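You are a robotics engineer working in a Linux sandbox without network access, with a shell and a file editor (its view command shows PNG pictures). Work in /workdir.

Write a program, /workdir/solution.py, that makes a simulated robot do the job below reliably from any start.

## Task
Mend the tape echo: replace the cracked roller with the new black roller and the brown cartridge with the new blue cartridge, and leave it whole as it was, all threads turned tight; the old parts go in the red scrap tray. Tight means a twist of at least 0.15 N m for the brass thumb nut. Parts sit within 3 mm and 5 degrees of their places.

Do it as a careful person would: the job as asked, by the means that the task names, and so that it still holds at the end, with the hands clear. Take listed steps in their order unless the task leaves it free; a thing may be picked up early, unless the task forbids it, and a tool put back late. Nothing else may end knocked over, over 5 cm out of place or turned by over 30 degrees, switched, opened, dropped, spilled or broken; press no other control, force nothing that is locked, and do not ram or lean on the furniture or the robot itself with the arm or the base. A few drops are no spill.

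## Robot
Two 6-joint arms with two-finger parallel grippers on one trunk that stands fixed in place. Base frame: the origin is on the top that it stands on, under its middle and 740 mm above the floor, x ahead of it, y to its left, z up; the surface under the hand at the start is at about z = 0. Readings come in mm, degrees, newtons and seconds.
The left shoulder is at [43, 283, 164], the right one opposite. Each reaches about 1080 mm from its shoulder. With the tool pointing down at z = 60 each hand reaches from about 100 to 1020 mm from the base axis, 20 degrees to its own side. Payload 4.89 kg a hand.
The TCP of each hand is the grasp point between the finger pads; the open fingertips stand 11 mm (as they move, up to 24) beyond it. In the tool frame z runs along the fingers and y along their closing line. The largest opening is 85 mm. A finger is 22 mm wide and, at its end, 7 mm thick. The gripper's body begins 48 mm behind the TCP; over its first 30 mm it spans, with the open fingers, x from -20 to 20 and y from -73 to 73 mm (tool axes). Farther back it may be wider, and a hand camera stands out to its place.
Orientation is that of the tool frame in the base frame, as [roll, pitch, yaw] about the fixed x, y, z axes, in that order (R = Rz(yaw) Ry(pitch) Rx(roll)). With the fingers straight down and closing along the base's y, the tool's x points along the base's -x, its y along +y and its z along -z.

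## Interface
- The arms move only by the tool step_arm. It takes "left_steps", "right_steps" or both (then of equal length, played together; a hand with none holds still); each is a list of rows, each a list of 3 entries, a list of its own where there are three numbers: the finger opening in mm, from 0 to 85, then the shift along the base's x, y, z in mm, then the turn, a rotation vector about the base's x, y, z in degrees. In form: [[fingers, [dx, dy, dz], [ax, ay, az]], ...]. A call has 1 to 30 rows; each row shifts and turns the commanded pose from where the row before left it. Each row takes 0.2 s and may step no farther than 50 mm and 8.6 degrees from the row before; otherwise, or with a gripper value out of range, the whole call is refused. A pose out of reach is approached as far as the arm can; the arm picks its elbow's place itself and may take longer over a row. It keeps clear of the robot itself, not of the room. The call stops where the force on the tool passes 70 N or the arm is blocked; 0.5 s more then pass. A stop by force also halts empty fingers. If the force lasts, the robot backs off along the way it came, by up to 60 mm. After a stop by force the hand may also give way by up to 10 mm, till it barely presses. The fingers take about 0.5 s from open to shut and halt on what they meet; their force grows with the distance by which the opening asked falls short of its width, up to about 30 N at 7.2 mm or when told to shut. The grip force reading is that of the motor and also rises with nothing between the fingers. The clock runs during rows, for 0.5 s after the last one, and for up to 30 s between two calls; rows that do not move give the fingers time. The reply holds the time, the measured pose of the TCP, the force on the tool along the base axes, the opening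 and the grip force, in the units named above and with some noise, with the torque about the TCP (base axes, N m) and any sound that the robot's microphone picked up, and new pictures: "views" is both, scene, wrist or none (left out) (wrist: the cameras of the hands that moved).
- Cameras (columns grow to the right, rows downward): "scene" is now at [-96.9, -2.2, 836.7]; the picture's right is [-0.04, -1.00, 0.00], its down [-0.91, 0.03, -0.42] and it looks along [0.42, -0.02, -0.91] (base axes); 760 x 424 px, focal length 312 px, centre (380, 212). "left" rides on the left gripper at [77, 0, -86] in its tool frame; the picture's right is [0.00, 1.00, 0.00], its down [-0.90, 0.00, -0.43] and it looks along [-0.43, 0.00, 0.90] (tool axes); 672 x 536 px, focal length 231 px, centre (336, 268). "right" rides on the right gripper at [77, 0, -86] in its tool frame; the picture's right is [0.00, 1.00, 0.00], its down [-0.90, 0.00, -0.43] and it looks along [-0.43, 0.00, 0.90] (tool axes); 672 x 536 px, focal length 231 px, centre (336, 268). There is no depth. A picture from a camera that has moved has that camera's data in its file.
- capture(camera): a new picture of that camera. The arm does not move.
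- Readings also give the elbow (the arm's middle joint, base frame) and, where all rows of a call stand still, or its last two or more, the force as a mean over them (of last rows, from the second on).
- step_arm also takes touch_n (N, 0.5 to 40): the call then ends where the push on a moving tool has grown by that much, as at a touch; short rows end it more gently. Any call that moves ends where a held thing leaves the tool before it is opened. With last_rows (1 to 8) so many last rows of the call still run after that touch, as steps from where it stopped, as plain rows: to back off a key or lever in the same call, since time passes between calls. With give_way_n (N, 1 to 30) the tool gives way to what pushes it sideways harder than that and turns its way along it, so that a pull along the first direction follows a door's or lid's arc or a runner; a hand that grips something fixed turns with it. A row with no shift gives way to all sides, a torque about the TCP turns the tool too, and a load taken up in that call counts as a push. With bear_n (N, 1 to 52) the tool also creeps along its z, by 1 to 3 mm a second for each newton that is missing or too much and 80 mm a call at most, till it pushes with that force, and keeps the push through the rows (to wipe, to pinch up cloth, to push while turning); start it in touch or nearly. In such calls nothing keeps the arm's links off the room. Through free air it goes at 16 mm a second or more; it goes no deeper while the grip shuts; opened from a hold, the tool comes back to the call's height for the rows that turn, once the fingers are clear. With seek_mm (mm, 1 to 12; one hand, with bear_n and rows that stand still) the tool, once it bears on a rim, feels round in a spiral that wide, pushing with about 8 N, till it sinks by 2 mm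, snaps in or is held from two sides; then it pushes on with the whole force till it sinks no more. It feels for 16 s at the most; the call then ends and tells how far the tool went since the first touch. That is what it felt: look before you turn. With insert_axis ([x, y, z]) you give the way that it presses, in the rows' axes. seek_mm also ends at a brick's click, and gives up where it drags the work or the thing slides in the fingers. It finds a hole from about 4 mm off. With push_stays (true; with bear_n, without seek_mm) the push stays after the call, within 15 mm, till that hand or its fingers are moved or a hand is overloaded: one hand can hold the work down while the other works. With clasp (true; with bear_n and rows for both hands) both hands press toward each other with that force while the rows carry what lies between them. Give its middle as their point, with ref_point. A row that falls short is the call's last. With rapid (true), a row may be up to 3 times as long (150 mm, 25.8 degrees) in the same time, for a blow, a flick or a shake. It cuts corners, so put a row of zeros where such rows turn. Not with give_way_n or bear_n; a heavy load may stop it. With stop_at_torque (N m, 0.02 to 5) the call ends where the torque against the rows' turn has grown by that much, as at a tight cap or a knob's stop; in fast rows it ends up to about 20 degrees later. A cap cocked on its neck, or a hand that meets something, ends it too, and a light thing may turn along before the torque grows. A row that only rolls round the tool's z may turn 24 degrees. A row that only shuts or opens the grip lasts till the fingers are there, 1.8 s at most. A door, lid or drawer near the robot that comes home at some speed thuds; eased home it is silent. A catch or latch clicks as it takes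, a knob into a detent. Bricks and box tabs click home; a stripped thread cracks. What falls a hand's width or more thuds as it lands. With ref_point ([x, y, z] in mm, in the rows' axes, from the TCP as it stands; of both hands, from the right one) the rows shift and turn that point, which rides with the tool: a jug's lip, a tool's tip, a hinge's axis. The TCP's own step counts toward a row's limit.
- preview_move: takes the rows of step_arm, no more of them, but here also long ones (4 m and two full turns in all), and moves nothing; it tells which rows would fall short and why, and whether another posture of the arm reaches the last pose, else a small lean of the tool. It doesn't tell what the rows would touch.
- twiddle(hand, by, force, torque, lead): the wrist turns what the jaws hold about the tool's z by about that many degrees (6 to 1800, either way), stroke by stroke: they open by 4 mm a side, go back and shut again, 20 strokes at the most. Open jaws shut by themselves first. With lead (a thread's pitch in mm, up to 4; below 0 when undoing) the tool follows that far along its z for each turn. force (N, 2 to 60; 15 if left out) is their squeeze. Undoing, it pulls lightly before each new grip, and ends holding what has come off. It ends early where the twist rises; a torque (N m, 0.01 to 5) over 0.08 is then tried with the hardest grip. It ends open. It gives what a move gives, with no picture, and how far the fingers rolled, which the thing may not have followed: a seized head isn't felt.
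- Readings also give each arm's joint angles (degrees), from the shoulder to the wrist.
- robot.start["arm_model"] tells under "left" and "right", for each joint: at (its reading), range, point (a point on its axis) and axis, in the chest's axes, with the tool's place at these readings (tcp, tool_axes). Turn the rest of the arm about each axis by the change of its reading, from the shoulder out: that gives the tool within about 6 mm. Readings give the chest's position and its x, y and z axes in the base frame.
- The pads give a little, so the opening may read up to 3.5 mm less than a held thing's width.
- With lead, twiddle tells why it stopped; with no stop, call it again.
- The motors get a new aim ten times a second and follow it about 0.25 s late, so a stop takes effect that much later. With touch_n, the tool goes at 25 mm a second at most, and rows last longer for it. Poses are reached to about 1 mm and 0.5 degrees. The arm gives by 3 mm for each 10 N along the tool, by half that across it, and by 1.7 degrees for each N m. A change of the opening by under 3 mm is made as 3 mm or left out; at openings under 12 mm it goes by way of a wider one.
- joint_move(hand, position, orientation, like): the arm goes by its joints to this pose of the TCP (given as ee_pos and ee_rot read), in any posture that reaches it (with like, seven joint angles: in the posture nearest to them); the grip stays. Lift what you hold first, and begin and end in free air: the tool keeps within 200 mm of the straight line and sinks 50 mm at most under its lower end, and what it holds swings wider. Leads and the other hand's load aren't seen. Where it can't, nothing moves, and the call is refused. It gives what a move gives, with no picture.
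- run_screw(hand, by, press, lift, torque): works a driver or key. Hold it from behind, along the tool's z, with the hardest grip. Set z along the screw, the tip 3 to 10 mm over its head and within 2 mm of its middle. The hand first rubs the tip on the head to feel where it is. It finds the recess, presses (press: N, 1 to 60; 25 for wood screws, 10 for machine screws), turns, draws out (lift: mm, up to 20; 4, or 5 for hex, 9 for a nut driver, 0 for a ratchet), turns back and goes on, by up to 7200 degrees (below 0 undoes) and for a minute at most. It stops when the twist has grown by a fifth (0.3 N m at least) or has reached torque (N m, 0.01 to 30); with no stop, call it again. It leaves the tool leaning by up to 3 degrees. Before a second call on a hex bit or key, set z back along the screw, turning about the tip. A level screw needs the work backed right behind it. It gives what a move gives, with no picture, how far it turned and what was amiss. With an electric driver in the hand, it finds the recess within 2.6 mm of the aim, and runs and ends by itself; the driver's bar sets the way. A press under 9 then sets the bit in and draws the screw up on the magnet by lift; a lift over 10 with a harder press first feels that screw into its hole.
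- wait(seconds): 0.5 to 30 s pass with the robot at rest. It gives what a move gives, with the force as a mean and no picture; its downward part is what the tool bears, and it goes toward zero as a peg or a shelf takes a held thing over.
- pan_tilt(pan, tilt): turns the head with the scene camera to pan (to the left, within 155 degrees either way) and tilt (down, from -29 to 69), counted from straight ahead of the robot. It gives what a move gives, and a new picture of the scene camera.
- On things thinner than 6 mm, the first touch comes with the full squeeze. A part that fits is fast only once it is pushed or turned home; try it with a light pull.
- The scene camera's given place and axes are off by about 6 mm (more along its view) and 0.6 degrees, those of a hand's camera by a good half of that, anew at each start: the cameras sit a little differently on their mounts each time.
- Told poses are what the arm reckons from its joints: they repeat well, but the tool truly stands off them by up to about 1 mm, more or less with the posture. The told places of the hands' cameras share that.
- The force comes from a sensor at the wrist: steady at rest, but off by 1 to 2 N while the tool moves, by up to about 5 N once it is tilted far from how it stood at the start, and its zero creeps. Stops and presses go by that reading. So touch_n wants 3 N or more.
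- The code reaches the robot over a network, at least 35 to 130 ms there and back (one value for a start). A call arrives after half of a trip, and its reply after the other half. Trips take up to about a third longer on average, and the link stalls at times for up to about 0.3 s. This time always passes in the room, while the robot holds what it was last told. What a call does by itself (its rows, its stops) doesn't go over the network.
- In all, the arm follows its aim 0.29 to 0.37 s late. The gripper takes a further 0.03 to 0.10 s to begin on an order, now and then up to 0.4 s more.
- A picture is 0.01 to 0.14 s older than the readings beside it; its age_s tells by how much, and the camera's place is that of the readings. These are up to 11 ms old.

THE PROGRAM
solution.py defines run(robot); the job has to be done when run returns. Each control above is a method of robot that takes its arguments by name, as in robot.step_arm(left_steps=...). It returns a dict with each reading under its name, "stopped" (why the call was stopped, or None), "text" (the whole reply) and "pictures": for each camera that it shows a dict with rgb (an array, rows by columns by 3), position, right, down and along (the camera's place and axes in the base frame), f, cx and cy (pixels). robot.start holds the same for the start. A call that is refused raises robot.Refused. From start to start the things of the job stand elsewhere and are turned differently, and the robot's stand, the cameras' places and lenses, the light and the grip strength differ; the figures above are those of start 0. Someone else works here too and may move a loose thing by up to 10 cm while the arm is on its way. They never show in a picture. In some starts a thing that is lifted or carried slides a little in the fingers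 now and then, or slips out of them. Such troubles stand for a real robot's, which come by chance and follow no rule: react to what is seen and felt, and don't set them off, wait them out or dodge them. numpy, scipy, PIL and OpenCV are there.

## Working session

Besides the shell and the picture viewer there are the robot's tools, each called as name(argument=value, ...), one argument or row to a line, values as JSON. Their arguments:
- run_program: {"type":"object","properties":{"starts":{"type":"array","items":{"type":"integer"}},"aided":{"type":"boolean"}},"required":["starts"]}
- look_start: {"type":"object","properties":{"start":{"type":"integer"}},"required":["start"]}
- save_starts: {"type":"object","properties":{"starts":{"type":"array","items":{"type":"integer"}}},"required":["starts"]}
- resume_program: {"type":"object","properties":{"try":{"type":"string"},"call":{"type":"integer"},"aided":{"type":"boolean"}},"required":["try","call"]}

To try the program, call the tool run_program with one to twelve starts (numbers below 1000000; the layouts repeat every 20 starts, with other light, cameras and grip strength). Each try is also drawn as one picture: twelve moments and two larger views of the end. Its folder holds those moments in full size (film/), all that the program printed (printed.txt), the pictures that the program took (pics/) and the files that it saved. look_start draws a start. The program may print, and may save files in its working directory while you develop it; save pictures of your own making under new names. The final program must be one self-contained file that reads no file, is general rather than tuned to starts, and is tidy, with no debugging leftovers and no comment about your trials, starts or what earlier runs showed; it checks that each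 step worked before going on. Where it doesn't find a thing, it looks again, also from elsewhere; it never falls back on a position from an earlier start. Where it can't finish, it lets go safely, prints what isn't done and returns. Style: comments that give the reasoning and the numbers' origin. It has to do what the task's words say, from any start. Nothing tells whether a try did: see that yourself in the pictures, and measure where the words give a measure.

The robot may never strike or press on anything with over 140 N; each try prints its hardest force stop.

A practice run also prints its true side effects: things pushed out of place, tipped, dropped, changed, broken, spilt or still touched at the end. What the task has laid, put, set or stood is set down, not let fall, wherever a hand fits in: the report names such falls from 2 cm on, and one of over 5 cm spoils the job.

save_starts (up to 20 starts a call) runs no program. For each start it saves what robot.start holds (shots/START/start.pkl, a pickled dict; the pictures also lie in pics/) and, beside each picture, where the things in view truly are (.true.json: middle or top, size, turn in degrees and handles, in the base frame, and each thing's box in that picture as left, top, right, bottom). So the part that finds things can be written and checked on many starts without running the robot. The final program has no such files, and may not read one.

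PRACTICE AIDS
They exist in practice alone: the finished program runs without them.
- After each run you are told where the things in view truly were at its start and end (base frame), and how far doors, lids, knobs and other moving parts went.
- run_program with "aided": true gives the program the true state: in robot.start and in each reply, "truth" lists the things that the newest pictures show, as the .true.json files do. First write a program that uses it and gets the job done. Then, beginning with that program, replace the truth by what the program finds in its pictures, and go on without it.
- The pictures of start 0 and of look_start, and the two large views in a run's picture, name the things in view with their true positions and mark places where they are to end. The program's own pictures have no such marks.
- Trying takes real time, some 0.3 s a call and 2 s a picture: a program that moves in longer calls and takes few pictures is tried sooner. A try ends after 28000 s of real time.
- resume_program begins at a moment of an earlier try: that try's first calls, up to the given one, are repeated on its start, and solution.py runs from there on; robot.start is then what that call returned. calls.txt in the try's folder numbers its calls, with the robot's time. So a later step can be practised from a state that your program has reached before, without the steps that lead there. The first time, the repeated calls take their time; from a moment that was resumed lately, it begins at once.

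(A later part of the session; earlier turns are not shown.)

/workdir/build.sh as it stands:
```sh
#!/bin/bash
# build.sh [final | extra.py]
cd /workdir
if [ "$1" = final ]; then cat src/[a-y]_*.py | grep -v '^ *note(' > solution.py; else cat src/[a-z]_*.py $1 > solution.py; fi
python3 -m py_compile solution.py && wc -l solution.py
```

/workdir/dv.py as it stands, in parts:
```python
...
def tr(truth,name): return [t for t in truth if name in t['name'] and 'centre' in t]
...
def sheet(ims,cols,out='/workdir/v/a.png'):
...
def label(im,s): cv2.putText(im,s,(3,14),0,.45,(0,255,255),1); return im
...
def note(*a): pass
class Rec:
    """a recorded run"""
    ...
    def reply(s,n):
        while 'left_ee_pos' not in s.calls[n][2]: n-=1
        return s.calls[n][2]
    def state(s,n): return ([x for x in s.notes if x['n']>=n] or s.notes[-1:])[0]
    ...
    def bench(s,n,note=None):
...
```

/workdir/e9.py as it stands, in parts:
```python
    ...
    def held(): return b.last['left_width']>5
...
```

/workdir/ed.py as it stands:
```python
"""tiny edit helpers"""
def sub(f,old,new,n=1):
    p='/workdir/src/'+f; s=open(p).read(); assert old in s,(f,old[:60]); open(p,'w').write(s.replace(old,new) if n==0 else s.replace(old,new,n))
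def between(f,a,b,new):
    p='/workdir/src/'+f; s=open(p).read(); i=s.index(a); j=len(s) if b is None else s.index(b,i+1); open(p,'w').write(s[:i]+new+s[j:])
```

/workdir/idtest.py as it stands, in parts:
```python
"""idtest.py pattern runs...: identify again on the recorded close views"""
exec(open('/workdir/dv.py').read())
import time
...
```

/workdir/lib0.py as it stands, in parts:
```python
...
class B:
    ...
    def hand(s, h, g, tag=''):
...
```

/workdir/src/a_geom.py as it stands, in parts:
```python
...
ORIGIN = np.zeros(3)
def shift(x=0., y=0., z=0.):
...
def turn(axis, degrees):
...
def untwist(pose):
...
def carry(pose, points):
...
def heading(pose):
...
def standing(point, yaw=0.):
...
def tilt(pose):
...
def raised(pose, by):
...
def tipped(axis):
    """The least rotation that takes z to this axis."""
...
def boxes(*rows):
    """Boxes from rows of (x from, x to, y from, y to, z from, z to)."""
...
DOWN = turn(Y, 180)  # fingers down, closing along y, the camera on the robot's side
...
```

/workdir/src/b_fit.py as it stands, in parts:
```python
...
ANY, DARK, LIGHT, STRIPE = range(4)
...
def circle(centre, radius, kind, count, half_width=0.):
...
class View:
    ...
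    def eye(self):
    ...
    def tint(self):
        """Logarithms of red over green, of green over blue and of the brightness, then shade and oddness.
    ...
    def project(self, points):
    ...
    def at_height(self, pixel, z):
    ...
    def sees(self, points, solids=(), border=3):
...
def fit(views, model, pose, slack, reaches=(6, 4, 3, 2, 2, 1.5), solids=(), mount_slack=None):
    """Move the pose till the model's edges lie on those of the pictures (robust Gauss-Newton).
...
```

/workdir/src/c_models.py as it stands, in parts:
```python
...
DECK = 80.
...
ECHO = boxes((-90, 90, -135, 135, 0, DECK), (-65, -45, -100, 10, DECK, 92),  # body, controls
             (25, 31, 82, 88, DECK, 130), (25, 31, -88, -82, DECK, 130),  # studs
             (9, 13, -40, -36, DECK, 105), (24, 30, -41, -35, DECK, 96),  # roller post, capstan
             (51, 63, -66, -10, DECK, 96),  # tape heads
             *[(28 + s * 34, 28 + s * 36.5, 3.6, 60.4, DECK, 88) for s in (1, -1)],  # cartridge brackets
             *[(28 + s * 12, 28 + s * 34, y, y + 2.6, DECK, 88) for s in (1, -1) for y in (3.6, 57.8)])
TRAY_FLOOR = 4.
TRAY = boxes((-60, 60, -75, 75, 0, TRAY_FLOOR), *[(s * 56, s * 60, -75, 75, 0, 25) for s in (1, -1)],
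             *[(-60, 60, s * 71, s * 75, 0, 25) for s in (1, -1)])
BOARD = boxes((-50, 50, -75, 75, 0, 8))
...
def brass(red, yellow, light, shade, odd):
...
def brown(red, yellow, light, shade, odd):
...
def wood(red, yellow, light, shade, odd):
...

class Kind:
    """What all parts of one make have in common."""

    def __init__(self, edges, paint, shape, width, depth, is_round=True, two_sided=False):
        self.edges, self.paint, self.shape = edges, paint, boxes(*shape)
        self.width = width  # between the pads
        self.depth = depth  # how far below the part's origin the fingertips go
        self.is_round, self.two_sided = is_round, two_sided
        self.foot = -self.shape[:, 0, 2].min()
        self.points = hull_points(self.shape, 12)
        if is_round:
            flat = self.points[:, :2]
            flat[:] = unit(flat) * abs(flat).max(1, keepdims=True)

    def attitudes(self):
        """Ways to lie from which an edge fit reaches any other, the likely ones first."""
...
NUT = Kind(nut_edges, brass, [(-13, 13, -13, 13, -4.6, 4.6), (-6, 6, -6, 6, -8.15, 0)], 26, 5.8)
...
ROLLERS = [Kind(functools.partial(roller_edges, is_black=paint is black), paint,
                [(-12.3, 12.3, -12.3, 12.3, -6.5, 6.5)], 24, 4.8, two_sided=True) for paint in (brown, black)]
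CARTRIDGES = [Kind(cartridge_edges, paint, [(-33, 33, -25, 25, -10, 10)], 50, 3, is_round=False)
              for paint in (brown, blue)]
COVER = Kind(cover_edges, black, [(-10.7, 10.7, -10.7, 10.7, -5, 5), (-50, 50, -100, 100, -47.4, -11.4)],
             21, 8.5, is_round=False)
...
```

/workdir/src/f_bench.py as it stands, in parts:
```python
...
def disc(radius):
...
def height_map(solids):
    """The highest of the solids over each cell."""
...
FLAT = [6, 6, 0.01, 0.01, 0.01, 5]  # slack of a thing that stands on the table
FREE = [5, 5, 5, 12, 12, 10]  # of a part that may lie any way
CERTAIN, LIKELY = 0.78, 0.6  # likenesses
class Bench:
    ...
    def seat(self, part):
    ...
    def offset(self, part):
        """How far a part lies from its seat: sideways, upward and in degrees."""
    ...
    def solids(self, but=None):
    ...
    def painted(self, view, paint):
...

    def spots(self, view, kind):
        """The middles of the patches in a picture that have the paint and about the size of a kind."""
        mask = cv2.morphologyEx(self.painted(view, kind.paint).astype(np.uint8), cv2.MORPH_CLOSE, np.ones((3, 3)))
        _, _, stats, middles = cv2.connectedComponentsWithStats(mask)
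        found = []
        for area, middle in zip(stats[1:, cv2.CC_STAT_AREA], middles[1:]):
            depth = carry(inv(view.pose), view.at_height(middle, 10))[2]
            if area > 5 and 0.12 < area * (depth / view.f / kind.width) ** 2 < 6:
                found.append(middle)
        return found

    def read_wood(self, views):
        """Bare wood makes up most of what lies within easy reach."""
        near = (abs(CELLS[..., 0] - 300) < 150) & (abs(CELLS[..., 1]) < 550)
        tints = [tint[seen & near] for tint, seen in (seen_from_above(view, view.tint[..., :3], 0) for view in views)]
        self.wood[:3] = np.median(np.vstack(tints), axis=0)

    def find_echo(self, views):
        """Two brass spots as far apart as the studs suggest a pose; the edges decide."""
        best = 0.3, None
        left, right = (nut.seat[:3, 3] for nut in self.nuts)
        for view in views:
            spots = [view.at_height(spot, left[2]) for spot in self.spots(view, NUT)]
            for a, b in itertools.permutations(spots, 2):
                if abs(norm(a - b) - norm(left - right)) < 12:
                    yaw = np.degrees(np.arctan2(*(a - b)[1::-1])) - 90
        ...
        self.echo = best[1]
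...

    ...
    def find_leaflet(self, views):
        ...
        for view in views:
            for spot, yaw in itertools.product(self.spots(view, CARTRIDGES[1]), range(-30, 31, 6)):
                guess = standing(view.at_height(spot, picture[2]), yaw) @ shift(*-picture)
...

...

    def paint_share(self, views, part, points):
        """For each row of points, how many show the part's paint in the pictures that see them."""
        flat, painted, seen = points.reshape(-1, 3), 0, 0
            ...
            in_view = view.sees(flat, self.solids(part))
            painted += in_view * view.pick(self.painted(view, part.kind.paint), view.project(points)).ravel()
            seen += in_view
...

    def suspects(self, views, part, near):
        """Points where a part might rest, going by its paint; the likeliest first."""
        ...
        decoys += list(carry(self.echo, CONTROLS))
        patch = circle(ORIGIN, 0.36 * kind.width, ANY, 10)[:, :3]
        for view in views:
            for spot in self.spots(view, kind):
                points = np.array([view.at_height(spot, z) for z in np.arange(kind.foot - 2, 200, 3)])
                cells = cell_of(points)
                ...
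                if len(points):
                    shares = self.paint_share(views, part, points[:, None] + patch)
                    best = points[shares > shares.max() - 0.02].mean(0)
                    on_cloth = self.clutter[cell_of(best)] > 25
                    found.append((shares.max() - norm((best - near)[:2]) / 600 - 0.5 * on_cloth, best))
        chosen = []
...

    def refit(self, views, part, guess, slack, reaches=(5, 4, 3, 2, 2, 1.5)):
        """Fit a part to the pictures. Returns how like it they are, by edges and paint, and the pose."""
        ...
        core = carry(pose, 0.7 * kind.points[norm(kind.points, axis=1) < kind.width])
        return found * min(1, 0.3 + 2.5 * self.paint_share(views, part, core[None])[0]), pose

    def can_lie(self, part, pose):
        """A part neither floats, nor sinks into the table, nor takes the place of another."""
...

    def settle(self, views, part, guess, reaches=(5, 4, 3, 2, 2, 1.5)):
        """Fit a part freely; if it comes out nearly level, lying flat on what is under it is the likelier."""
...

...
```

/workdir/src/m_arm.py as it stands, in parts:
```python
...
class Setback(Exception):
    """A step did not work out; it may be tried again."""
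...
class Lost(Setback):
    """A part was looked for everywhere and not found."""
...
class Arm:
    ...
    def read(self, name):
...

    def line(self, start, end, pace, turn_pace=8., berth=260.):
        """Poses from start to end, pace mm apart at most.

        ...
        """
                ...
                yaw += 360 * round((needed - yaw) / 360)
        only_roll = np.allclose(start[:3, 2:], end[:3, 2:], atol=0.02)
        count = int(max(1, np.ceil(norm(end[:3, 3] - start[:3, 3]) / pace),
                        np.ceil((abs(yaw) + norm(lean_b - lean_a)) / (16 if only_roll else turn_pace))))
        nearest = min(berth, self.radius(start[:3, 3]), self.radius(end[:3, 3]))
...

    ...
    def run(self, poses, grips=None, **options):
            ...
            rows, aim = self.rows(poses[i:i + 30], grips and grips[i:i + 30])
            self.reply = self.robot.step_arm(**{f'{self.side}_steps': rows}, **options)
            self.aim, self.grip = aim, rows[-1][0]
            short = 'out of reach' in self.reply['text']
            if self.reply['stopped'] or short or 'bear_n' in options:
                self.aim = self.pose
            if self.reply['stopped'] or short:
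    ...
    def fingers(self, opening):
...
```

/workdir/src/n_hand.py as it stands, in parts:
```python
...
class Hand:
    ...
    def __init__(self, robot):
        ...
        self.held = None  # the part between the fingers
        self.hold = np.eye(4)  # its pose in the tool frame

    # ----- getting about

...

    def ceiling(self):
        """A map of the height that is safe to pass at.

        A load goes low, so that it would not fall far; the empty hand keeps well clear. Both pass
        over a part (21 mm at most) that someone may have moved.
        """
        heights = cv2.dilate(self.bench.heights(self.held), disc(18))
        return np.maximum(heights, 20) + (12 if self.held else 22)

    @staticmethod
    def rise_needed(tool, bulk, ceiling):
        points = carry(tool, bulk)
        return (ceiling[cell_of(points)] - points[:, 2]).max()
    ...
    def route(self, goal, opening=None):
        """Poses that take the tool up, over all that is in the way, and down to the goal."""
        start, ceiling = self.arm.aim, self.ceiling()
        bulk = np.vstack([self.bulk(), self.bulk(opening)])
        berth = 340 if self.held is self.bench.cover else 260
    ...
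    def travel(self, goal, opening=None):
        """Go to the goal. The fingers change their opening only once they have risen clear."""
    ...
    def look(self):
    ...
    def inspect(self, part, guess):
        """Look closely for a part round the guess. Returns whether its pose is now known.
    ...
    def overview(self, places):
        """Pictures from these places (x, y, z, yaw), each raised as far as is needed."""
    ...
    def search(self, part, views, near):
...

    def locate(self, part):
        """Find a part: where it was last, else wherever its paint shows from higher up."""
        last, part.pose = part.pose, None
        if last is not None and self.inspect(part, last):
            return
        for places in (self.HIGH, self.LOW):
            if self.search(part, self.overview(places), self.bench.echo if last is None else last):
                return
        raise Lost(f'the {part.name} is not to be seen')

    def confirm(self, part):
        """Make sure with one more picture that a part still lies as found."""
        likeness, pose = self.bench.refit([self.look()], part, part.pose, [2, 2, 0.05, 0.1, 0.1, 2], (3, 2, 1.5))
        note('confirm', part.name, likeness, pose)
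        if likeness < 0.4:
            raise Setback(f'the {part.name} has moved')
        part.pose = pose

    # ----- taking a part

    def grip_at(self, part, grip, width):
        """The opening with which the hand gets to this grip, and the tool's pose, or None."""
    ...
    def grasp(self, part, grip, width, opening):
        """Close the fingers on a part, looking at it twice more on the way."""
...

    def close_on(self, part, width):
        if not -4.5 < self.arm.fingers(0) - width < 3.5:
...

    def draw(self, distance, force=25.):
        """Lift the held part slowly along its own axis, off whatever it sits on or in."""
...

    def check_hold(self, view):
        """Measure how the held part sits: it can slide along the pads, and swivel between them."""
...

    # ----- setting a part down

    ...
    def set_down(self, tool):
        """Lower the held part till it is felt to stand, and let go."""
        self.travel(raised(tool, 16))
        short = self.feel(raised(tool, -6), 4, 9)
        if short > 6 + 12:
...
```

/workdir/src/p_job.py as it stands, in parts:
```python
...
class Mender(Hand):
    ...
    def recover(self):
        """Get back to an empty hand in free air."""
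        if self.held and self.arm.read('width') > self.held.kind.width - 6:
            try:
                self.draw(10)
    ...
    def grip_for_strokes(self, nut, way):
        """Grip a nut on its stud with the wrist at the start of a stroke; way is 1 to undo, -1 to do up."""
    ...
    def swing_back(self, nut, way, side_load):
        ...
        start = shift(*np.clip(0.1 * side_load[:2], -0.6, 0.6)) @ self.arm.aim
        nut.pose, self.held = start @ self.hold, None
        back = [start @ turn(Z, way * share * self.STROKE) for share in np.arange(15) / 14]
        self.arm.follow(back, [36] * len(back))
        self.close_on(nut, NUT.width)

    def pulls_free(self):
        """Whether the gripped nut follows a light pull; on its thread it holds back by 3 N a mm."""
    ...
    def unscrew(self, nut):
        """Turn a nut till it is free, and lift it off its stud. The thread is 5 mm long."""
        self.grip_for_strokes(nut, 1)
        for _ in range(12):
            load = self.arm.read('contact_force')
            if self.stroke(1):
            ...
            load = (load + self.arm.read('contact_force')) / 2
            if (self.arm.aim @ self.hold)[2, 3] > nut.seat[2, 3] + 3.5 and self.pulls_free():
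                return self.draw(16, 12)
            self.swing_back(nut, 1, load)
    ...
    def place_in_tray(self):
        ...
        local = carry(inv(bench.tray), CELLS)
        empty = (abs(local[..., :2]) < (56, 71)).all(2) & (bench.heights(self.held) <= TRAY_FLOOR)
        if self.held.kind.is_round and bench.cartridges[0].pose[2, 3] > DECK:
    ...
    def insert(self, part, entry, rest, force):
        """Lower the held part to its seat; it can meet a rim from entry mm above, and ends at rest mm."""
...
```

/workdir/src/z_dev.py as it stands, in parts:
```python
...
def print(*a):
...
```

```bash
cd /workdir; cat > /tmp/e.py <<'E'
import sys; sys.path.insert(0,'/workdir')
from ed import *
# paints
sub('c_models.py','''class Kind:
    """What all parts of one make have in common."""

    def __init__(self, edges, paint, shape, width, depth, is_round=True, two_sided=False):
        self.edges, self.paint, self.shape = edges, paint, boxes(*shape)
''','''def tan(*tint):
    return brown(*tint) | wood(*tint)


def bush(*tint):
    """All that tells the tan roller from the table: its brass bush and its shaded side."""
    return brown(*tint) | brass(*tint) | (tint[1] > 0.25)


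class Kind:
    """What all parts of one make have in common."""

    def __init__(self, edges, paint, shape, width, depth, is_round=True, two_sided=False):
        self.edges, self.paint, self.shape = edges, paint, boxes(*shape)
        self.mark = bush if paint is tan else paint  # by which it is spotted
''')
sub('c_models.py',"for paint in (brown, black)]","for paint in (tan, black)]")
sub('f_bench.py',"self.painted(view, kind.paint).astype(np.uint8), cv2.MORPH_CLOSE","self.painted(view, kind.mark).astype(np.uint8), cv2.MORPH_CLOSE")
sub('f_bench.py','''    def paint_share(self, views, part, points):
        """For each row of points, how many show the part's paint in the pictures that see them."""''','''    def paint_share(self, views, part, paint, points):
        """For each row of points on a part, how many show the paint in the pictures that see them."""''')
sub('f_bench.py',"self.painted(view, part.kind.paint), view.project(points))","self.painted(view, paint), view.project(points))")
sub('f_bench.py',"self.paint_share(views, part, points[:, None] + patch)","self.paint_share(views, part, kind.mark, points[:, None] + patch)")
sub('f_bench.py',"self.paint_share(views, part, core[None])[0]","self.paint_share(views, part, kind.paint, core[None])[0]")
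# arm
sub('m_arm.py','''        only_roll = np.allclose(start[:3, 2:], end[:3, 2:], atol=0.02)
''','')
sub('m_arm.py',"(16 if only_roll else turn_pace)","turn_pace")
sub('m_arm.py','''            self.reply = self.robot.step_arm(**{f'{self.side}_steps': rows}, **options)
''','''            try:
                self.reply = self.robot.step_arm(**{f'{self.side}_steps': rows}, **options)
            except self.robot.Refused as refusal:
                raise Setback(str(refusal)) from refusal
''')
# hand
sub('n_hand.py','''        self.hold = np.eye(4)  # its pose in the tool frame
''','''        self.hold = np.eye(4)  # its pose in the tool frame
        self.apparent_hold = None  # the same as one picture gave it, with that picture's bias
''')
between('n_hand.py','    def ceiling(self):','    @staticmethod','''    def ceiling(self):
        """A map of the height that is safe to pass at.

        A load goes low, so that it would not fall far; the empty hand keeps well clear. Both pass
        over what someone may have moved by up to 100 mm: a part (21 mm high), or the parked cover.
        """
        heights, cover = cv2.dilate(self.bench.heights(self.held), disc(18)), self.bench.cover
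        if cover is not self.held and cover.pose is not None and cover.pose[2, 3] < DECK:
            heights = np.maximum(heights, cv2.dilate(height_map([(cover.pose, COVER.shape)]), disc(100)) - 5)
        return np.maximum(heights, 20) + (12 if self.held else 22)

''')
sub('n_hand.py',"        start, ceiling = self.arm.aim, self.ceiling()\n","        start, ceiling = self.arm.aim, self.ceiling() + (0 if self.held else 8)\n")
between('n_hand.py','    def locate(self, part):','    # ----- taking a part','''    def locate(self, part):
        """Find a part: where it was last, else wherever its paint shows from higher up."""
        last = part.pose
        if last is not None and self.inspect(part, last):
            return
        for places in (self.HIGH, self.LOW):
            if self.search(part, self.overview(places), self.bench.echo if last is None else last):
                return
        raise Lost(f'the {part.name} is not to be seen')

    def confirm(self, part):
        """Make sure with one more picture, if the part shows in it, that it still lies as found."""
        view = self.look()
        if view.sees(carry(part.pose, part.kind.points), self.bench.solids(part)).mean() > 0.5:
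            likeness, pose = self.bench.refit([view], part, part.pose, [2, 2, 0.05, 0.1, 0.1, 2], (3, 2, 1.5))
            note('confirm', part.name, likeness, pose)
            if likeness < 0.3:
                raise Setback(f'the {part.name} has moved')
            part.pose = pose

''')
between('n_hand.py','    def close_on(self, part, width):','    def draw(','''    def pinch(self, part, width):
        if not -4.5 < self.arm.fingers(0) - width < 3.5:
            self.arm.fingers(min(85, width + 14))
            raise Setback(f'the fingers missed the {part.name}')

    def close_on(self, part, width):
        """Take hold. The pads centre the part and square it up; its frame is spun to face the hand."""
        self.pinch(part, width)
        hold = inv(self.arm.pose) @ part.pose
        spin = heading(inv(hold) @ inv(DOWN)) if tilt(part.pose) < 60 else 0
        hold = hold @ turn(Z, spin if part.kind.is_round else 180 * round(spin / 180))
        hold[1, 3] = 0
        self.held, self.hold = part, hold
        self.apparent_hold = self.see_hold(self.look(), hold)

    def is_holding(self):
        return self.held is not None and self.arm.grip == 0 and self.arm.read('width') > 8

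''')
between('n_hand.py','    def check_hold(self, view):','    # ----- setting a part down','''    def see_hold(self, view, hold):
        """How the held part looks to sit, or None: it can slide along the pads, and swivel between them."""
        kind, tool, results = self.held.kind, self.arm.pose, []
        slack = [1.5, 0.5, 3, 0.5, 8, 3 if kind is COVER else 0.3]
        for swivel, slide in ((0, 0), (0, 3), (-12, 0), (12, 0)):
            guess = tool @ shift(*hold[:3, 3] + slide * Z) @ turn(Y, swivel) @ shift(*-hold[:3, 3]) @ hold
            results.append(fit([view], kind.edges, guess, slack, (4, 3, 2, 2, 1.5, 1.5)))
        pose, found = max(results, key=lambda result: result[1] + 0.05 * (result is results[0]))
        note('hold', self.held.name, found, pose, untwist(inv(tool @ self.hold) @ pose))
        return inv(tool) @ pose if found > 0.4 else None

    def check_hold(self, view):
        """Correct the hold by what has clearly changed since the grasp."""
        before = self.hold if self.apparent_hold is None else self.apparent_hold
        now = self.see_hold(view, before)
        if now is not None:
            change = untwist(inv(before) @ now)
            if norm(change[:3]) > 1.5 or norm(change[3:]) > 3:
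                self.hold, self.apparent_hold = now @ inv(before) @ self.hold, now

''')
sub('n_hand.py','''        self.travel(raised(tool, 16))
        short''','''        self.travel(raised(tool, 16))
        short''')
# job
sub('p_job.py',"        if self.held and self.arm.read('width') > self.held.kind.width - 6:\n","        if self.is_holding():\n")
sub('p_job.py','''        nut.pose, self.held = start @ self.hold, None
        back =''','''        nut.pose = start @ self.hold
        back =''')
sub('p_job.py',"        self.close_on(nut, NUT.width)\n","        self.pinch(nut, NUT.width)\n")
sub('p_job.py','''        self.grip_for_strokes(nut, 1)
        for _ in range(12):
''','''        undone = self.bench.offset(nut)[1]
        self.grip_for_strokes(nut, 1)
        for _ in range(12):
''')
sub('p_job.py','''            if (self.arm.aim @ self.hold)[2, 3] > nut.seat[2, 3] + 3.5 and self.pulls_free():
''','''            undone += self.PITCH * self.STROKE / 360
            if undone > 3.5 and self.pulls_free():
''')
sub('p_job.py',"(bench.heights(self.held) <= TRAY_FLOOR)","(bench.heights(self.held) < TRAY_FLOOR + 1)")
E
python3 /tmp/e.py && ./build.sh && python3 idtest.py cracked 027_start0 027_start1 027_start2 027_start3 027_start9 027_start12
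```

```text
1774 solution.py
0 216 cracked roller near old 0.80 new 0.80 tilt 0/0 [-1.3 -0.2 -0.8] z 89 0.1s
0 238 cracked roller near old 0.46 new 0.53 tilt 44/0 [ 2.6 -1.3  1.9] z 9 1.6s
0 253 cracked roller near old 0.36 new 0.59 tilt 24/0 [ 1.1 -0.9  1.7] z 9 1.7s
0 259 cracked roller near old 0.43 new 0.51 tilt 40/0 [ 1.6 -1.8  4. ] z 11 1.7s
1 224 cracked roller near old 0.82 new 0.82 tilt 0/0 [ 0.4  0.6 -1.1] z 89 0.1s
1 246 cracked roller near old 0.82 new 0.49 tilt 36/0 [-4.3  3.   9.3] z 16 1.7s
1 263 cracked roller near old 0.78 new 0.47 tilt 35/0 [-2.5  4.7 -0.2] z 7 1.7s
1 290 cracked roller near old 0.88 new 0.88 tilt 0/0 [-0.1  0.  -0.8] z 10 0.3s
2 206 cracked roller near old 0.79 new 0.79 tilt 0/0 [ 1.2 -0.1 -1.4] z 89 0.1s
2 228 cracked roller near old 0.54 new 0.66 tilt 24/0 [ 3.2 -0.9  2.9] z 10 1.6s
2 243 cracked roller near old 0.36 new 0.53 tilt 11/0 [ 1.8  4.9 -2.1] z 5 1.7s
2 249 cracked roller ABSENT old 0.59 new 0.47 tilt 48/0 [-45.   68.2  71.8] z 79 1.7s
2 255 cracked roller near old 0.36 new 0.86 tilt 0/0 [ 0.9 -0.2 -0.7] z 6 1.2s
2 261 cracked roller ABSENT old 0.20 new 0.23 tilt 34/None None z 87 1.6s
2 285 cracked roller near old 0.36 new 0.82 tilt 0/0 [ 1.  -0.5 -0.7] z 6 1.3s
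2 291 cracked roller ABSENT old 0.25 new 0.81 tilt 0/0 [ 1.1 -0.8 -0.6] z 6 1.0s
2 297 cracked roller near old 0.42 new 0.48 tilt 85/0 [-3.3  3.2  0.4] z 7 1.6s
2 303 cracked roller ABSENT old 0.37 new 0.38 tilt 44/0 [-1.4 -7.1  8.1] z 15 1.6s
3 211 cracked roller near old 0.77 new 0.77 tilt 0/0 [ 1.2  0.3 -1.8] z 88 1.7s
3 217 cracked roller near old 0.78 new 0.78 tilt 0/0 [ 1.4  0.3 -2.1] z 88 1.8s
3 239 cracked roller near old 0.41 new 0.42 tilt 89/0 [-1.8  5.1  0. ] z 7 1.7s
3 254 cracked roller ABSENT old 0.33 new 0.33 tilt 87/0 [-240.9 -105.5   63.3] z 70 1.7s
3 260 cracked roller ABSENT old 0.28 new 0.27 tilt 81/0 [-108.6 -179.    17.1] z 24 1.6s
3 266 cracked roller near old 0.38 new 0.81 tilt 0/0 [ 0.2 -0.1 -0.7] z 6 1.4s
3 272 cracked roller near old 0.40 new 0.40 tilt 40/0 [ -38.2 -190.2    8.3] z 15 1.7s
3 296 cracked roller ABSENT old 0.33 new 0.33 tilt 82/None None z 8 1.6s
3 302 cracked roller near old 0.34 new 0.73 tilt 0/0 [ 0.1  0.1 -0.8] z 6 1.7s
3 308 cracked roller ABSENT old 0.31 new 0.31 tilt 54/0 [-66.5 351.4   0.8] z 8 1.7s
3 314 cracked roller ABSENT old 0.45 new 0.40 tilt 23/0 [ -59.5 -106.8   77.4] z 84 1.7s
9 219 cracked roller near old 0.77 new 0.77 tilt 0/0 [ 1.6  0.2 -0.8] z 89 1.9s
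9 225 cracked roller near old 0.76 new 0.76 tilt 0/0 [1.4 0.1 0. ] z 90 1.8s
9 247 cracked roller near old 0.88 new 0.89 tilt 0/0 [ 1.8 -0.3 -0.8] z 6 1.4s
9 264 cracked roller near old 0.88 new 0.88 tilt 0/0 [ 1.9 -0.2 -0.6] z 6 1.4s
9 281 cracked roller near old 0.87 new 0.57 tilt 21/0 [ 1.6  2.1 -2.1] z 5 1.7s
9 298 cracked roller near old 0.87 new 0.61 tilt 80/0 [-58.5  30.9  87. ] z 94 1.6s
9 315 cracked roller near old 0.88 new 0.88 tilt 0/0 [ 1.8 -0.3 -0.6] z 6 1.4s
9 332 cracked roller near old 0.90 new 0.89 tilt 0/0 [ 1.7 -0.1 -0.6] z 6 1.4s
12 214 cracked roller near old 0.83 new 0.83 tilt 0/0 [ 0.4  0.4 -1.8] z 88 0.1s
12 237 cracked roller near old 0.51 new 0.42 tilt 87/0 [-121.4  -17.6   32. ] z 39 1.6s
12 252 cracked roller near old 0.49 new 0.47 tilt 78/0 [-134.3  -28.    26. ] z 33 1.7s
12 258 cracked roller ABSENT old 0.40 new 0.40 tilt 87/0 [-188.7 -245.6   33.6] z 41 1.6s
12 264 cracked roller ABSENT old 0.87 new 0.79 tilt 0/0 [-0.3 -0.5 -0.2] z 7 0.3s
12 270 cracked roller near old 0.52 new 0.54 tilt 33/0 [ 2.9 -0.7  2.7] z 10 1.8s
12 276 cracked roller near old 0.46 new 0.47 tilt 32/0 [ 2.  -1.7  3.2] z 10 1.8s
12 300 cracked roller ABSENT old 0.35 new 0.79 tilt 0/0 [ 0.7  1.1 -0.5] z 6 1.3s
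12 306 cracked roller near old 0.21 new 0.61 tilt 27/0 [2.9 0.3 0.9] z 8 1.8s
12 312 cracked roller near old 0.32 new 0.45 tilt 77/0 [-8.5 10.1  8.3] z 15 1.8s
12 318 cracked roller near old 0.34 new 0.46 tilt 82/0 [-104.6 -102.7   25.6] z 33 1.6s
```

```bash
cd /workdir; cat > /tmp/e.py <<'E'
import sys; sys.path.insert(0,'/workdir')
from ed import *
between('f_bench.py','    def settle(self',None,'''    def floor(self, pose):
        """The height of the flat surface under a pose: the deck, the board, the tray's floor or the table."""
        for frame, shape, z in ((self.echo, ECHO, DECK), (self.board, BOARD, 8), (self.tray, TRAY, TRAY_FLOOR)):
            if frame is not None and (abs(carry(inv(frame), pose[:3, 3])[:2]) < shape[:, 1, :2].max(0)).all():
                return z
        return 0

    def dropped(self, part, pose):
        """The pose moved up or down till the part stands on that surface."""
        return raised(pose, self.floor(pose) - carry(pose, part.kind.points)[:, 2].min())

    def settle(self, views, part, guess):
        """Fit a part freely; if it comes out nearly level, lying flat on what is under it is the likelier."""
        likeness, pose = self.refit(views, part, guess, FREE)
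        if part.kind.two_sided and tilt(pose) > 90:
            pose = pose @ turn(X, 180)
        if min(tilt(pose), 180 - tilt(pose)) < 16:
            level = shift(*pose[:3, 3]) @ inv(tipped(pose[:3, 2] * np.sign(pose[2, 2]))) @ shift(*-pose[:3, 3]) @ pose
            down = self.dropped(part, level)
            level, play = (down, 0.3) if abs(down[2, 3] - level[2, 3]) < 3 else (level, 4)
            flat = self.refit(views, part, level, [4, 4, play, 0.01, 0.01, 4], (3, 2, 2, 1.5))
            if flat[0] > likeness - 0.07:
                likeness, pose = flat
        return likeness * (1 if self.can_lie(part, pose) else 0.4), pose

    def identify(self, views, part, guess):
        """The likeness and pose of a part near the guess: as guessed, on its seat, or lying any way."""
        kind = part.kind
        steps = [np.array([x, y, 0]) * kind.width / 4.5 for x in (0, -1, 1) for y in (0, -1, 1)]

        def likeliest(poses, slack, count):
            """Shifting a pose without tilting it finds the part from farther off than a free fit does."""
            fits = [self.refit(views, part, pose, slack, (kind.width / 4, kind.width / 6, 3, 2)) for pose in poses]
            return [pose for _, pose in sorted(fits, key=lambda pair: -pair[0])[:count]]

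        def starts():
            yield guess
            if norm((self.seat(part) - guess)[:2, 3]) < 20:
                yield from (raised(self.seat(part), up) for up in (0, 5))
            for point in self.suspects(views, part, guess[:3, 3])[:3]:
                flat = [standing(point + step, heading(guess)) for step in steps]
                yield from likeliest([self.dropped(part, pose) for pose in flat], FLAT, 1)
                yield from likeliest([shift(*point) @ attitude for attitude in kind.attitudes()], SHIFTED, 6)
            middle = best[1][:3, 3]  # by now a better middle than the paint gives
            for step in steps[:5:4] + steps[8:]:
                yield from likeliest([shift(*middle + step) @ attitude for attitude in kind.attitudes()], SHIFTED, 4)

        best = 0, guess
        for start in starts():
            likeness, pose = self.settle(views, part, start)
            if tilt(pose) > 90 and likeness > 0.3:  # a bare outline fits either way up
                upright = self.settle(views, part, pose @ turn(X, 180))
                likeness, pose = upright if upright[0] > likeness - 0.1 else (likeness, pose)
            best = max(best, (likeness, pose), key=lambda pair: pair[0])
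            if best[0] > CERTAIN:
                break
        return best
''')
sub('f_bench.py',"FREE = [","SHIFTED = [6, 6, 6, 1, 1, 5]  # of a part whose attitude is taken as known\nFREE = [")
E
python3 /tmp/e.py && ./build.sh && python3 idtest.py cracked 027_start0 027_start1 027_start2 027_start3 027_start9 027_start12 | cut -d' ' -f1,2,5-
```

```text
1788 solution.py
0 216 near old 0.80 new 0.75 tilt 0/0 [-0.5 -0.  -3.2] z 87 2.6s
0 238 near old 0.46 new 0.50 tilt 40/0 [ 3.  -0.6  0.8] z 8 2.4s
0 253 near old 0.36 new 0.85 tilt 0/0 [-1.2  0.5 -0.6] z 6 0.4s
0 259 near old 0.43 new 0.50 tilt 8/0 [-2.4  4.3 -3.3] z 4 2.5s
1 224 near old 0.82 new 0.77 tilt 0/0 [ 1.   0.5 -3.3] z 87 2.8s
1 246 near old 0.82 new 0.82 tilt 0/0 [ 0.   0.7 -0.8] z 6 0.4s
1 263 near old 0.78 new 0.82 tilt 0/0 [-0.   0.6 -0.8] z 6 0.4s
1 290 near old 0.88 new 0.88 tilt 0/0 [-0.1  0.  -0.8] z 10 0.4s
2 206 near old 0.79 new 0.76 tilt 0/0 [ 1.7  0.1 -3.2] z 87 2.6s
2 228 near old 0.54 new 0.86 tilt 0/0 [ 1.  -0.4 -0.6] z 6 0.4s
2 243 near old 0.36 new 0.84 tilt 0/0 [ 0.9 -0.5 -0.8] z 6 0.4s
2 249 ABSENT old 0.59 new 0.35 tilt 81/0 [-47.9  68.6  76.2] z 83 2.5s
2 255 near old 0.36 new 0.86 tilt 0/0 [ 0.9 -0.2 -0.7] z 6 0.4s
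2 261 ABSENT old 0.20 new 0.31 tilt 38/None None z 94 2.4s
2 285 near old 0.36 new 0.82 tilt 0/0 [ 1.  -0.5 -0.7] z 6 0.4s
2 291 ABSENT old 0.25 new 0.81 tilt 0/0 [ 1.1 -0.8 -0.6] z 6 1.3s
2 297 near old 0.42 new 0.78 tilt 0/0 [ 0.9 -0.4 -0.4] z 7 1.8s
2 303 ABSENT old 0.37 new 0.73 tilt 0/0 [ 1.3 -0.3 -0.8] z 6 2.5s
3 211 near old 0.77 new 0.76 tilt 0/0 [ 1.7  0.3 -3.3] z 87 2.5s
3 217 near old 0.78 new 0.75 tilt 0/0 [ 1.8  0.3 -3.3] z 87 2.6s
3 239 near old 0.41 new 0.84 tilt 0/0 [ 0.1  0.1 -0.7] z 6 0.4s
3 254 ABSENT old 0.33 new 0.46 tilt 88/0 [-244.  -110.8    0.1] z 7 2.2s
3 260 ABSENT old 0.28 new 0.26 tilt 49/0 [-109.5 -177.8   10.5] z 17 2.3s
3 266 near old 0.38 new 0.82 tilt 0/0 [ 0.2 -0.2 -0.7] z 6 0.4s
3 272 near old 0.40 new 0.68 tilt 41/0 [ -42.6 -197.7    6.2] z 13 2.4s
3 296 ABSENT old 0.33 new 0.23 tilt 88/None None z 10 2.5s
3 302 near old 0.34 new 0.73 tilt 0/0 [ 0.1  0.1 -0.8] z 6 2.5s
3 308 ABSENT old 0.31 new 0.35 tilt 37/0 [-63.5 359.2 -11.7] z -5 2.4s
3 314 ABSENT old 0.45 new 0.35 tilt 24/0 [ -57.2 -107.6   74.6] z 82 2.3s
9 219 near old 0.77 new 0.76 tilt 1/0 [ 1.7  0.3 -1.2] z 89 2.6s
9 225 near old 0.76 new 0.76 tilt 0/0 [1.4 0.1 0. ] z 90 2.6s
9 247 near old 0.88 new 0.89 tilt 0/0 [ 1.7 -0.3 -0.8] z 6 0.3s
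9 264 near old 0.88 new 0.88 tilt 0/0 [ 1.9 -0.2 -0.6] z 6 0.3s
9 281 near old 0.87 new 0.86 tilt 0/0 [ 1.7 -0.3 -0.8] z 6 0.3s
9 298 near old 0.87 new 0.87 tilt 0/0 [ 1.7 -0.3 -0.8] z 6 0.3s
9 315 near old 0.88 new 0.88 tilt 0/0 [ 1.8 -0.3 -0.6] z 6 0.3s
9 332 near old 0.90 new 0.89 tilt 0/0 [ 1.7 -0.1 -0.6] z 6 0.3s
12 214 near old 0.83 new 0.80 tilt 0/0 [ 0.9  0.6 -3.1] z 87 0.1s
12 237 near old 0.51 new 0.54 tilt 87/0 [-123.8  -24.4   31.1] z 38 2.2s
12 252 near old 0.49 new 0.41 tilt 38/0 [-133.7  -22.5   28.2] z 35 2.3s
12 258 ABSENT old 0.40 new 0.48 tilt 90/0 [-189.8 -247.9   33.1] z 40 2.1s
12 264 ABSENT old 0.87 new 0.88 tilt 0/0 [ 0.   0.1 -0.7] z 6 0.4s
12 270 near old 0.52 new 0.51 tilt 25/0 [ 1.8 -1.7  0.7] z 8 2.5s
12 276 near old 0.46 new 0.82 tilt 0/0 [-0.1  0.6 -0.8] z 6 0.9s
12 300 ABSENT old 0.35 new 0.79 tilt 0/0 [ 0.7  1.1 -0.5] z 6 0.3s
12 306 near old 0.21 new 0.57 tilt 22/0 [ 2.  -1.5 -1.8] z 5 2.5s
12 312 near old 0.32 new 0.48 tilt 36/0 [-3.9  4.   0.8] z 8 2.5s
12 318 near old 0.34 new 0.86 tilt 0/0 [-0.   0.4 -0.8] z 6 0.4s
```

```bash
cd /workdir; cat > /tmp/e.py <<'E'
import sys; sys.path.insert(0,'/workdir')
from ed import *
sub('f_bench.py',"if abs(down[2, 3] - level[2, 3]) < 3 else (level, 4)","if down[2, 3] < DECK and norm(down - level) < 3 else (level, 4)")
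E
python3 /tmp/e.py; cat > /tmp/a.py <<'E'
exec(open('/workdir/dv.py').read())
ims=[]
for run,n in (('027_start0',238),('027_start0',259),('027_start12',237),('027_start12',270),('027_start3',272),('027_start12',306)):
    R=Rec(run); x=[x for x in R.notes if x['n']==n][0]; b=R.bench(n,x); p=b.rollers[0]; V=R.last(n,2)
    t=tr(V[0].truth or [],'cracked') or tr(V[1].truth,'cracked'); c=np.array(t[0]['centre'])
    S=b.suspects(V,p,c); print(run,n,c,[s.round() for s in S[:4]], b.refit(V,p,shift(*c),FLAT)[0])
    for v in V:
        im=np.clip(v.rgb[...,::-1],0,255).astype('u1'); m=b.painted(v,bush)>0; im2=im.copy(); im2[m]=(255,0,255)
        q=v.project(c); ims+=[label(cv2.resize(cv2.getRectSubPix(i,(150,150),tuple(map(float,q))),None,fx=1.3,fy=1.3),'%s %d'%(run[9:],n)) for i in (im,im2)]
sheet(ims,8)
E
python3 /tmp/a.py
```

```text
027_start0 238 [ 426. -133.    7.] [array([ 422., -124.,    8.]), array([410.,  56.,  20.]), array([ 327., -147.,   18.]), array([ 346., -145.,   18.])] 0.7732653059707599
027_start0 259 [ 426. -133.    7.] [array([ 422., -122.,    4.]), array([ 348., -152.,    4.]), array([410.,  57.,  20.]), array([ 427., -137.,    4.])] 0.845065359048702
027_start12 237 [448. 604.   7.] [array([446., 626.,  20.]), array([327., 586.,  39.]), array([422., 457.,  13.]), array([338., 512.,  44.])] 0.8617793134320887
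027_start12 270 [448. 604.   7.] [array([451., 623.,  10.]), array([317., 649.,  28.]), array([322., 585.,  36.]), array([417., 692.,   6.])] 0.7917775604471678
027_start3 272 [431.  45.   7.] [array([422.,  57.,   6.]), array([ 392., -146.,   14.]), array([341.,  63., 112.]), array([407., 136.,  12.])] 0.7908452533180628
027_start12 306 [448. 604.   7.] [array([463., 618.,  16.]), array([323., 577.,  36.]), array([413., 680.,  12.]), array([337., 506.,  36.])] 0.7979030592832
```

View /workdir/v/a.png

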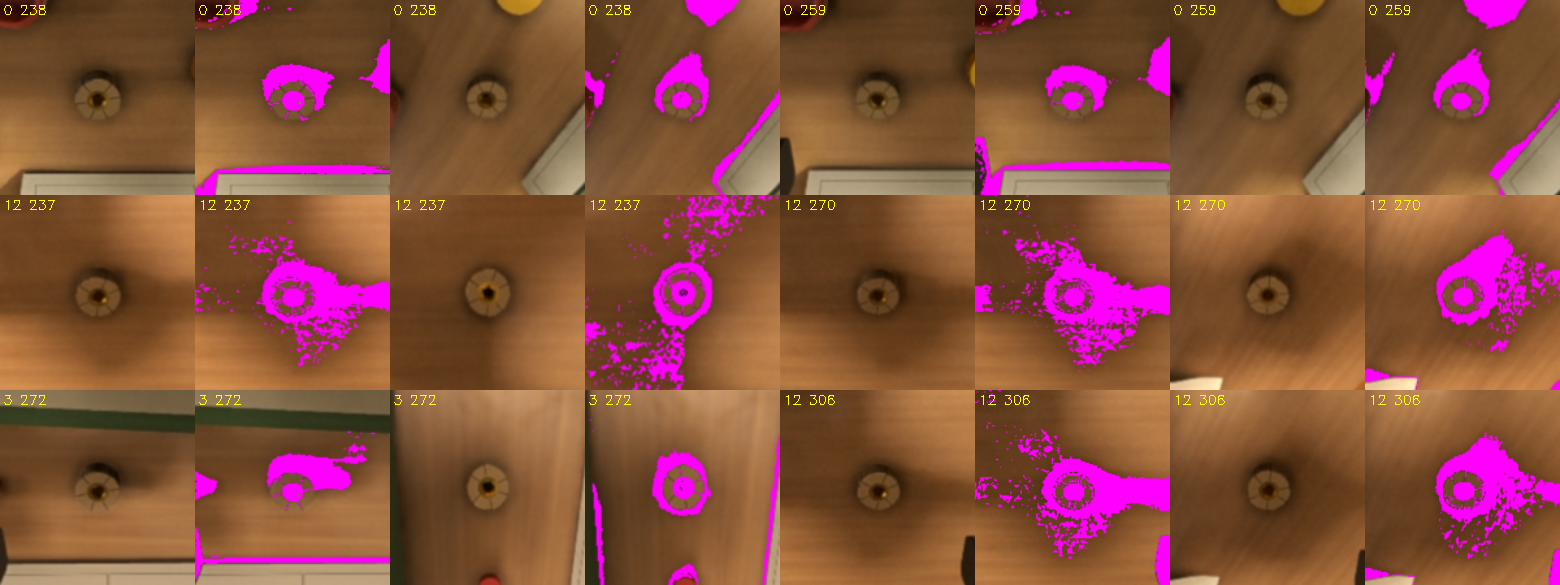

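```bash
cd /workdir; cat > /tmp/e.py <<'E'
import sys; sys.path.insert(0,'/workdir')
from ed import *
between('c_models.py','def bush(','class Kind','''def bush(red, yellow, light, shade, odd):
    """The brass in a roller's bore: it lies in shade, so it is duller than a nut."""
    return brass(red, yellow, light, shade, odd) | ((yellow - red > 0.2) & (odd > 0.16))


''')
sub('c_models.py',"        self.mark = bush if paint is tan else paint  # by which it is spotted\n",
"""        # The paints by which it is spotted, and how wide their patches are. Tan is much like the table.
        self.marks = [(bush, 12), (brown, width)] if paint is tan else [(paint, width)]
""")
between('f_bench.py','    def spots(','    def read_wood','''    def spots(self, view, paint, width):
        """The middles of the patches in a picture that have this paint and about this width."""
        mask = cv2.morphologyEx(self.painted(view, paint).astype(np.uint8), cv2.MORPH_CLOSE, np.ones((3, 3)))
        _, _, stats, middles = cv2.connectedComponentsWithStats(mask)
        found = []
        for area, middle in zip(stats[1:, cv2.CC_STAT_AREA], middles[1:]):
            depth = carry(inv(view.pose), view.at_height(middle, 10))[2]
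            if area > 5 and 0.12 < area * (depth / view.f / width) ** 2 < 6:
                found.append(middle)
        return found

''')
sub('f_bench.py',"self.spots(view, NUT)","self.spots(view, brass, NUT.width)")
sub('f_bench.py',"self.spots(view, CARTRIDGES[1])","self.spots(view, blue, 50)")
sub('f_bench.py','''        patch = circle(ORIGIN, 0.36 * kind.width, ANY, 10)[:, :3]
        for view in views:
            for spot in self.spots(view, kind):
''','''        for view, (paint, width) in itertools.product(views, kind.marks):
            patch = circle(ORIGIN, 0.36 * width, ANY, 10)[:, :3]
            for spot in self.spots(view, paint, width):
''')
sub('f_bench.py',"self.paint_share(views, part, kind.mark, points","self.paint_share(views, part, paint, points")
sub('f_bench.py',"                    found.append((shares.max() - norm((best - near)[:2]) / 600 - 0.5 * on_cloth, best))",
"                    doubt = norm((best - near)[:2]) / 600 + 0.5 * on_cloth + 0.4 * (paint is not kind.marks[0][0])\n                    found.append((shares.max() - doubt, best))")
sub('f_bench.py',"            for point in self.suspects(views, part, guess[:3, 3])[:3]:\n","            for point in self.suspects(views, part, guess[:3, 3])[:3] + [guess[:3, 3]]:\n")
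E
python3 /tmp/e.py; cat > /tmp/a.py <<'E'
exec(open('/workdir/dv.py').read())
ims=[]
for run in ('027_start0','027_start1','027_start2','027_start3','027_start9','027_start12'):
    R=Rec(run)
    for x in R.notes:
        if x['tag']!='inspect' or 'cracked' not in x['name']: continue
        n=x['n']; b=R.bench(n,x); p=b.rollers[0]; V=R.last(n,2)
        t=tr(V[0].truth or [],'cracked') or tr(V[1].truth or [],'cracked')
        if not t or t[0]['centre'][2]>20: continue
        c=np.array(t[0]['centre']); 
        if norm((V[0].tool[:3,3]-c)[:2])>80: continue
        S=b.suspects(V,p,c+(30,30,0)); print(run,n,'close',[round(norm((s-c)[:2])) for s in S[:5]])
    hs=[i for i in R.caps if i>200 and R.reply(i)['left_ee_pos'][2]>280]
    for k in range(0,len(hs),3):
        V=[R.view(i) for i in hs[k:k+3]]; x=R.state(hs[k]); b=R.bench(hs[k],x); p=b.rollers[0]
        t=[t for v in V for t in tr(v.truth or [],'cracked')]
        if t:
            c=np.array(t[0]['centre']); S=b.suspects(V,p,c+(70,70,0)); print(run,hs[k],'HIGH',V[0].tool[2,3].round(),[round(norm((s-c)[:2])) for s in S[:8]])
            for v in V:
                if v.sees(c[None])[0]:
                    im=np.clip(v.rgb[...,::-1],0,255).astype('u1'); m=b.painted(v,bush)>0; im2=im.copy(); im2[m]=(255,0,255)
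                    q=v.project(c); ims+=[label(cv2.resize(cv2.getRectSubPix(i,(60,60),tuple(map(float,q))),None,fx=2.5,fy=2.5),'%s %d'%(run[9:],v.n)) for i in (im,im2)]
sheet(ims[:50],10)
E
python3 /tmp/a.py
```

```text
027_start0 238 close [1, 191, 93, 92, 104]
027_start0 253 close [1, 193, 127, 90, 78]
027_start0 259 close [1, 193, 15, 80, 135]
027_start0 241 HIGH 500.0 [2, 76, 503, 168, 177, 333, 158, 501]
027_start1 246 close [1, 140, 15, 56, 198]
027_start1 263 close [1, 141, 15, 58, 206]
027_start1 290 close [0, 157, 116, 153, 76]
027_start2 228 close [1, 174, 288, 64, 114]
027_start2 243 close [1, 175, 85, 139, 300]
027_start2 255 close [1, 285, 61, 21, 172]
027_start2 285 close [1, 174, 285, 61, 202]
027_start2 297 close [1, 173, 63, 53, 146]
027_start2 231 HIGH 500.0 [1, 303, 346, 69, 184, 297, 116, 261]
027_start2 264 HIGH 300.0 [2, 125, 301, 209, 345, 113, 138, 98]
027_start2 273 HIGH 300.0 [2, 263, 382, 102, 133, 296, 115, 341]
027_start3 239 close [0, 121, 276, 15, 49]
027_start3 266 close [0, 98, 79, 80, 118]
027_start3 272 close [1, 70, 113, 89, 195]
027_start3 302 close [1, 75, 159, 280, 86]
027_start3 242 HIGH 500.0 [1, 287, 314, 91, 286, 30, 224, 208]
027_start3 275 HIGH 300.0 [1, 285, 63, 283, 316, 83, 108, 58]
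027_start3 284 HIGH 300.0 [2, 61, 285, 361, 315, 126, 72, 109]
027_start9 247 close [2, 46, 109, 141, 104]
027_start9 264 close [2, 48, 135, 105, 108]
027_start9 281 close [2, 48, 109, 136, 104]
027_start9 298 close [2, 48, 72, 145, 108]
027_start9 315 close [2, 49, 108, 145, 104]
027_start9 332 close [2, 48, 83, 135, 108]
027_start12 237 close [1, 94, 139, 101, 92]
027_start12 252 close [0, 30, 99, 297, 82]
027_start12 270 close [1, 33, 81, 118, 119]
027_start12 306 close [1, 27, 24, 137, 122]
027_start12 312 close [1, 15, 30, 148, 108]
027_start12 240 HIGH 500.0 [2, 118, 180, 309, 327, 320, 349, 258]
027_start12 279 HIGH 300.0 [126, 2, 15, 114, 74, 138, 116, 105]
```

```bash
cd /workdir; ./build.sh; python3 idtest.py cracked,roller,cap,cart,nut,cover 027_start0 027_start1 027_start2 027_start3 027_start9 027_start12 > /tmp/id.txt; wc -l /tmp/id.txt; awk '{for(i=1;i<=NF;i++) if($i=="new" && $(i-2)=="old") s=$(i+1); if (($0~/near/ && s<0.76) || ($0~/ABSENT/ && s>0.55)) print}' /tmp/id.txt
```

```text
1790 solution.py
121 /tmp/id.txt
2 291 cracked roller ABSENT old 0.25 new 0.81 tilt 0/0 [ 1.1 -0.8 -0.6] z 6 0.4s
2 303 cracked roller ABSENT old 0.37 new 0.74 tilt 0/0 [ 1.3 -0.3 -0.8] z 6 2.9s
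3 260 cracked roller ABSENT old 0.28 new 0.76 tilt 0/0 [-1.3 -0.5 -0.5] z 6 2.7s
3 302 cracked roller near old 0.34 new 0.73 tilt 0/0 [ 0.1  0.1 -0.8] z 6 3.0s
3 308 cracked roller ABSENT old 0.31 new 0.80 tilt 0/0 [ 2.  -1.9 -4.7] z 2 0.9s
3 314 cracked roller ABSENT old 0.45 new 0.93 tilt 6/0 [ 0.9  1.3 -2. ] z 5 1.3s
12 43 new roller ABSENT old 0.98 new 0.97 tilt 0/0 [ 0.6 -0.5 -0.6] z 14 0.3s
12 264 cracked roller ABSENT old 0.87 new 0.88 tilt 0/0 [ 0.   0.1 -0.7] z 6 0.6s
12 300 cracked roller ABSENT old 0.35 new 0.79 tilt 0/0 [ 0.7  1.1 -0.5] z 6 0.6s
```

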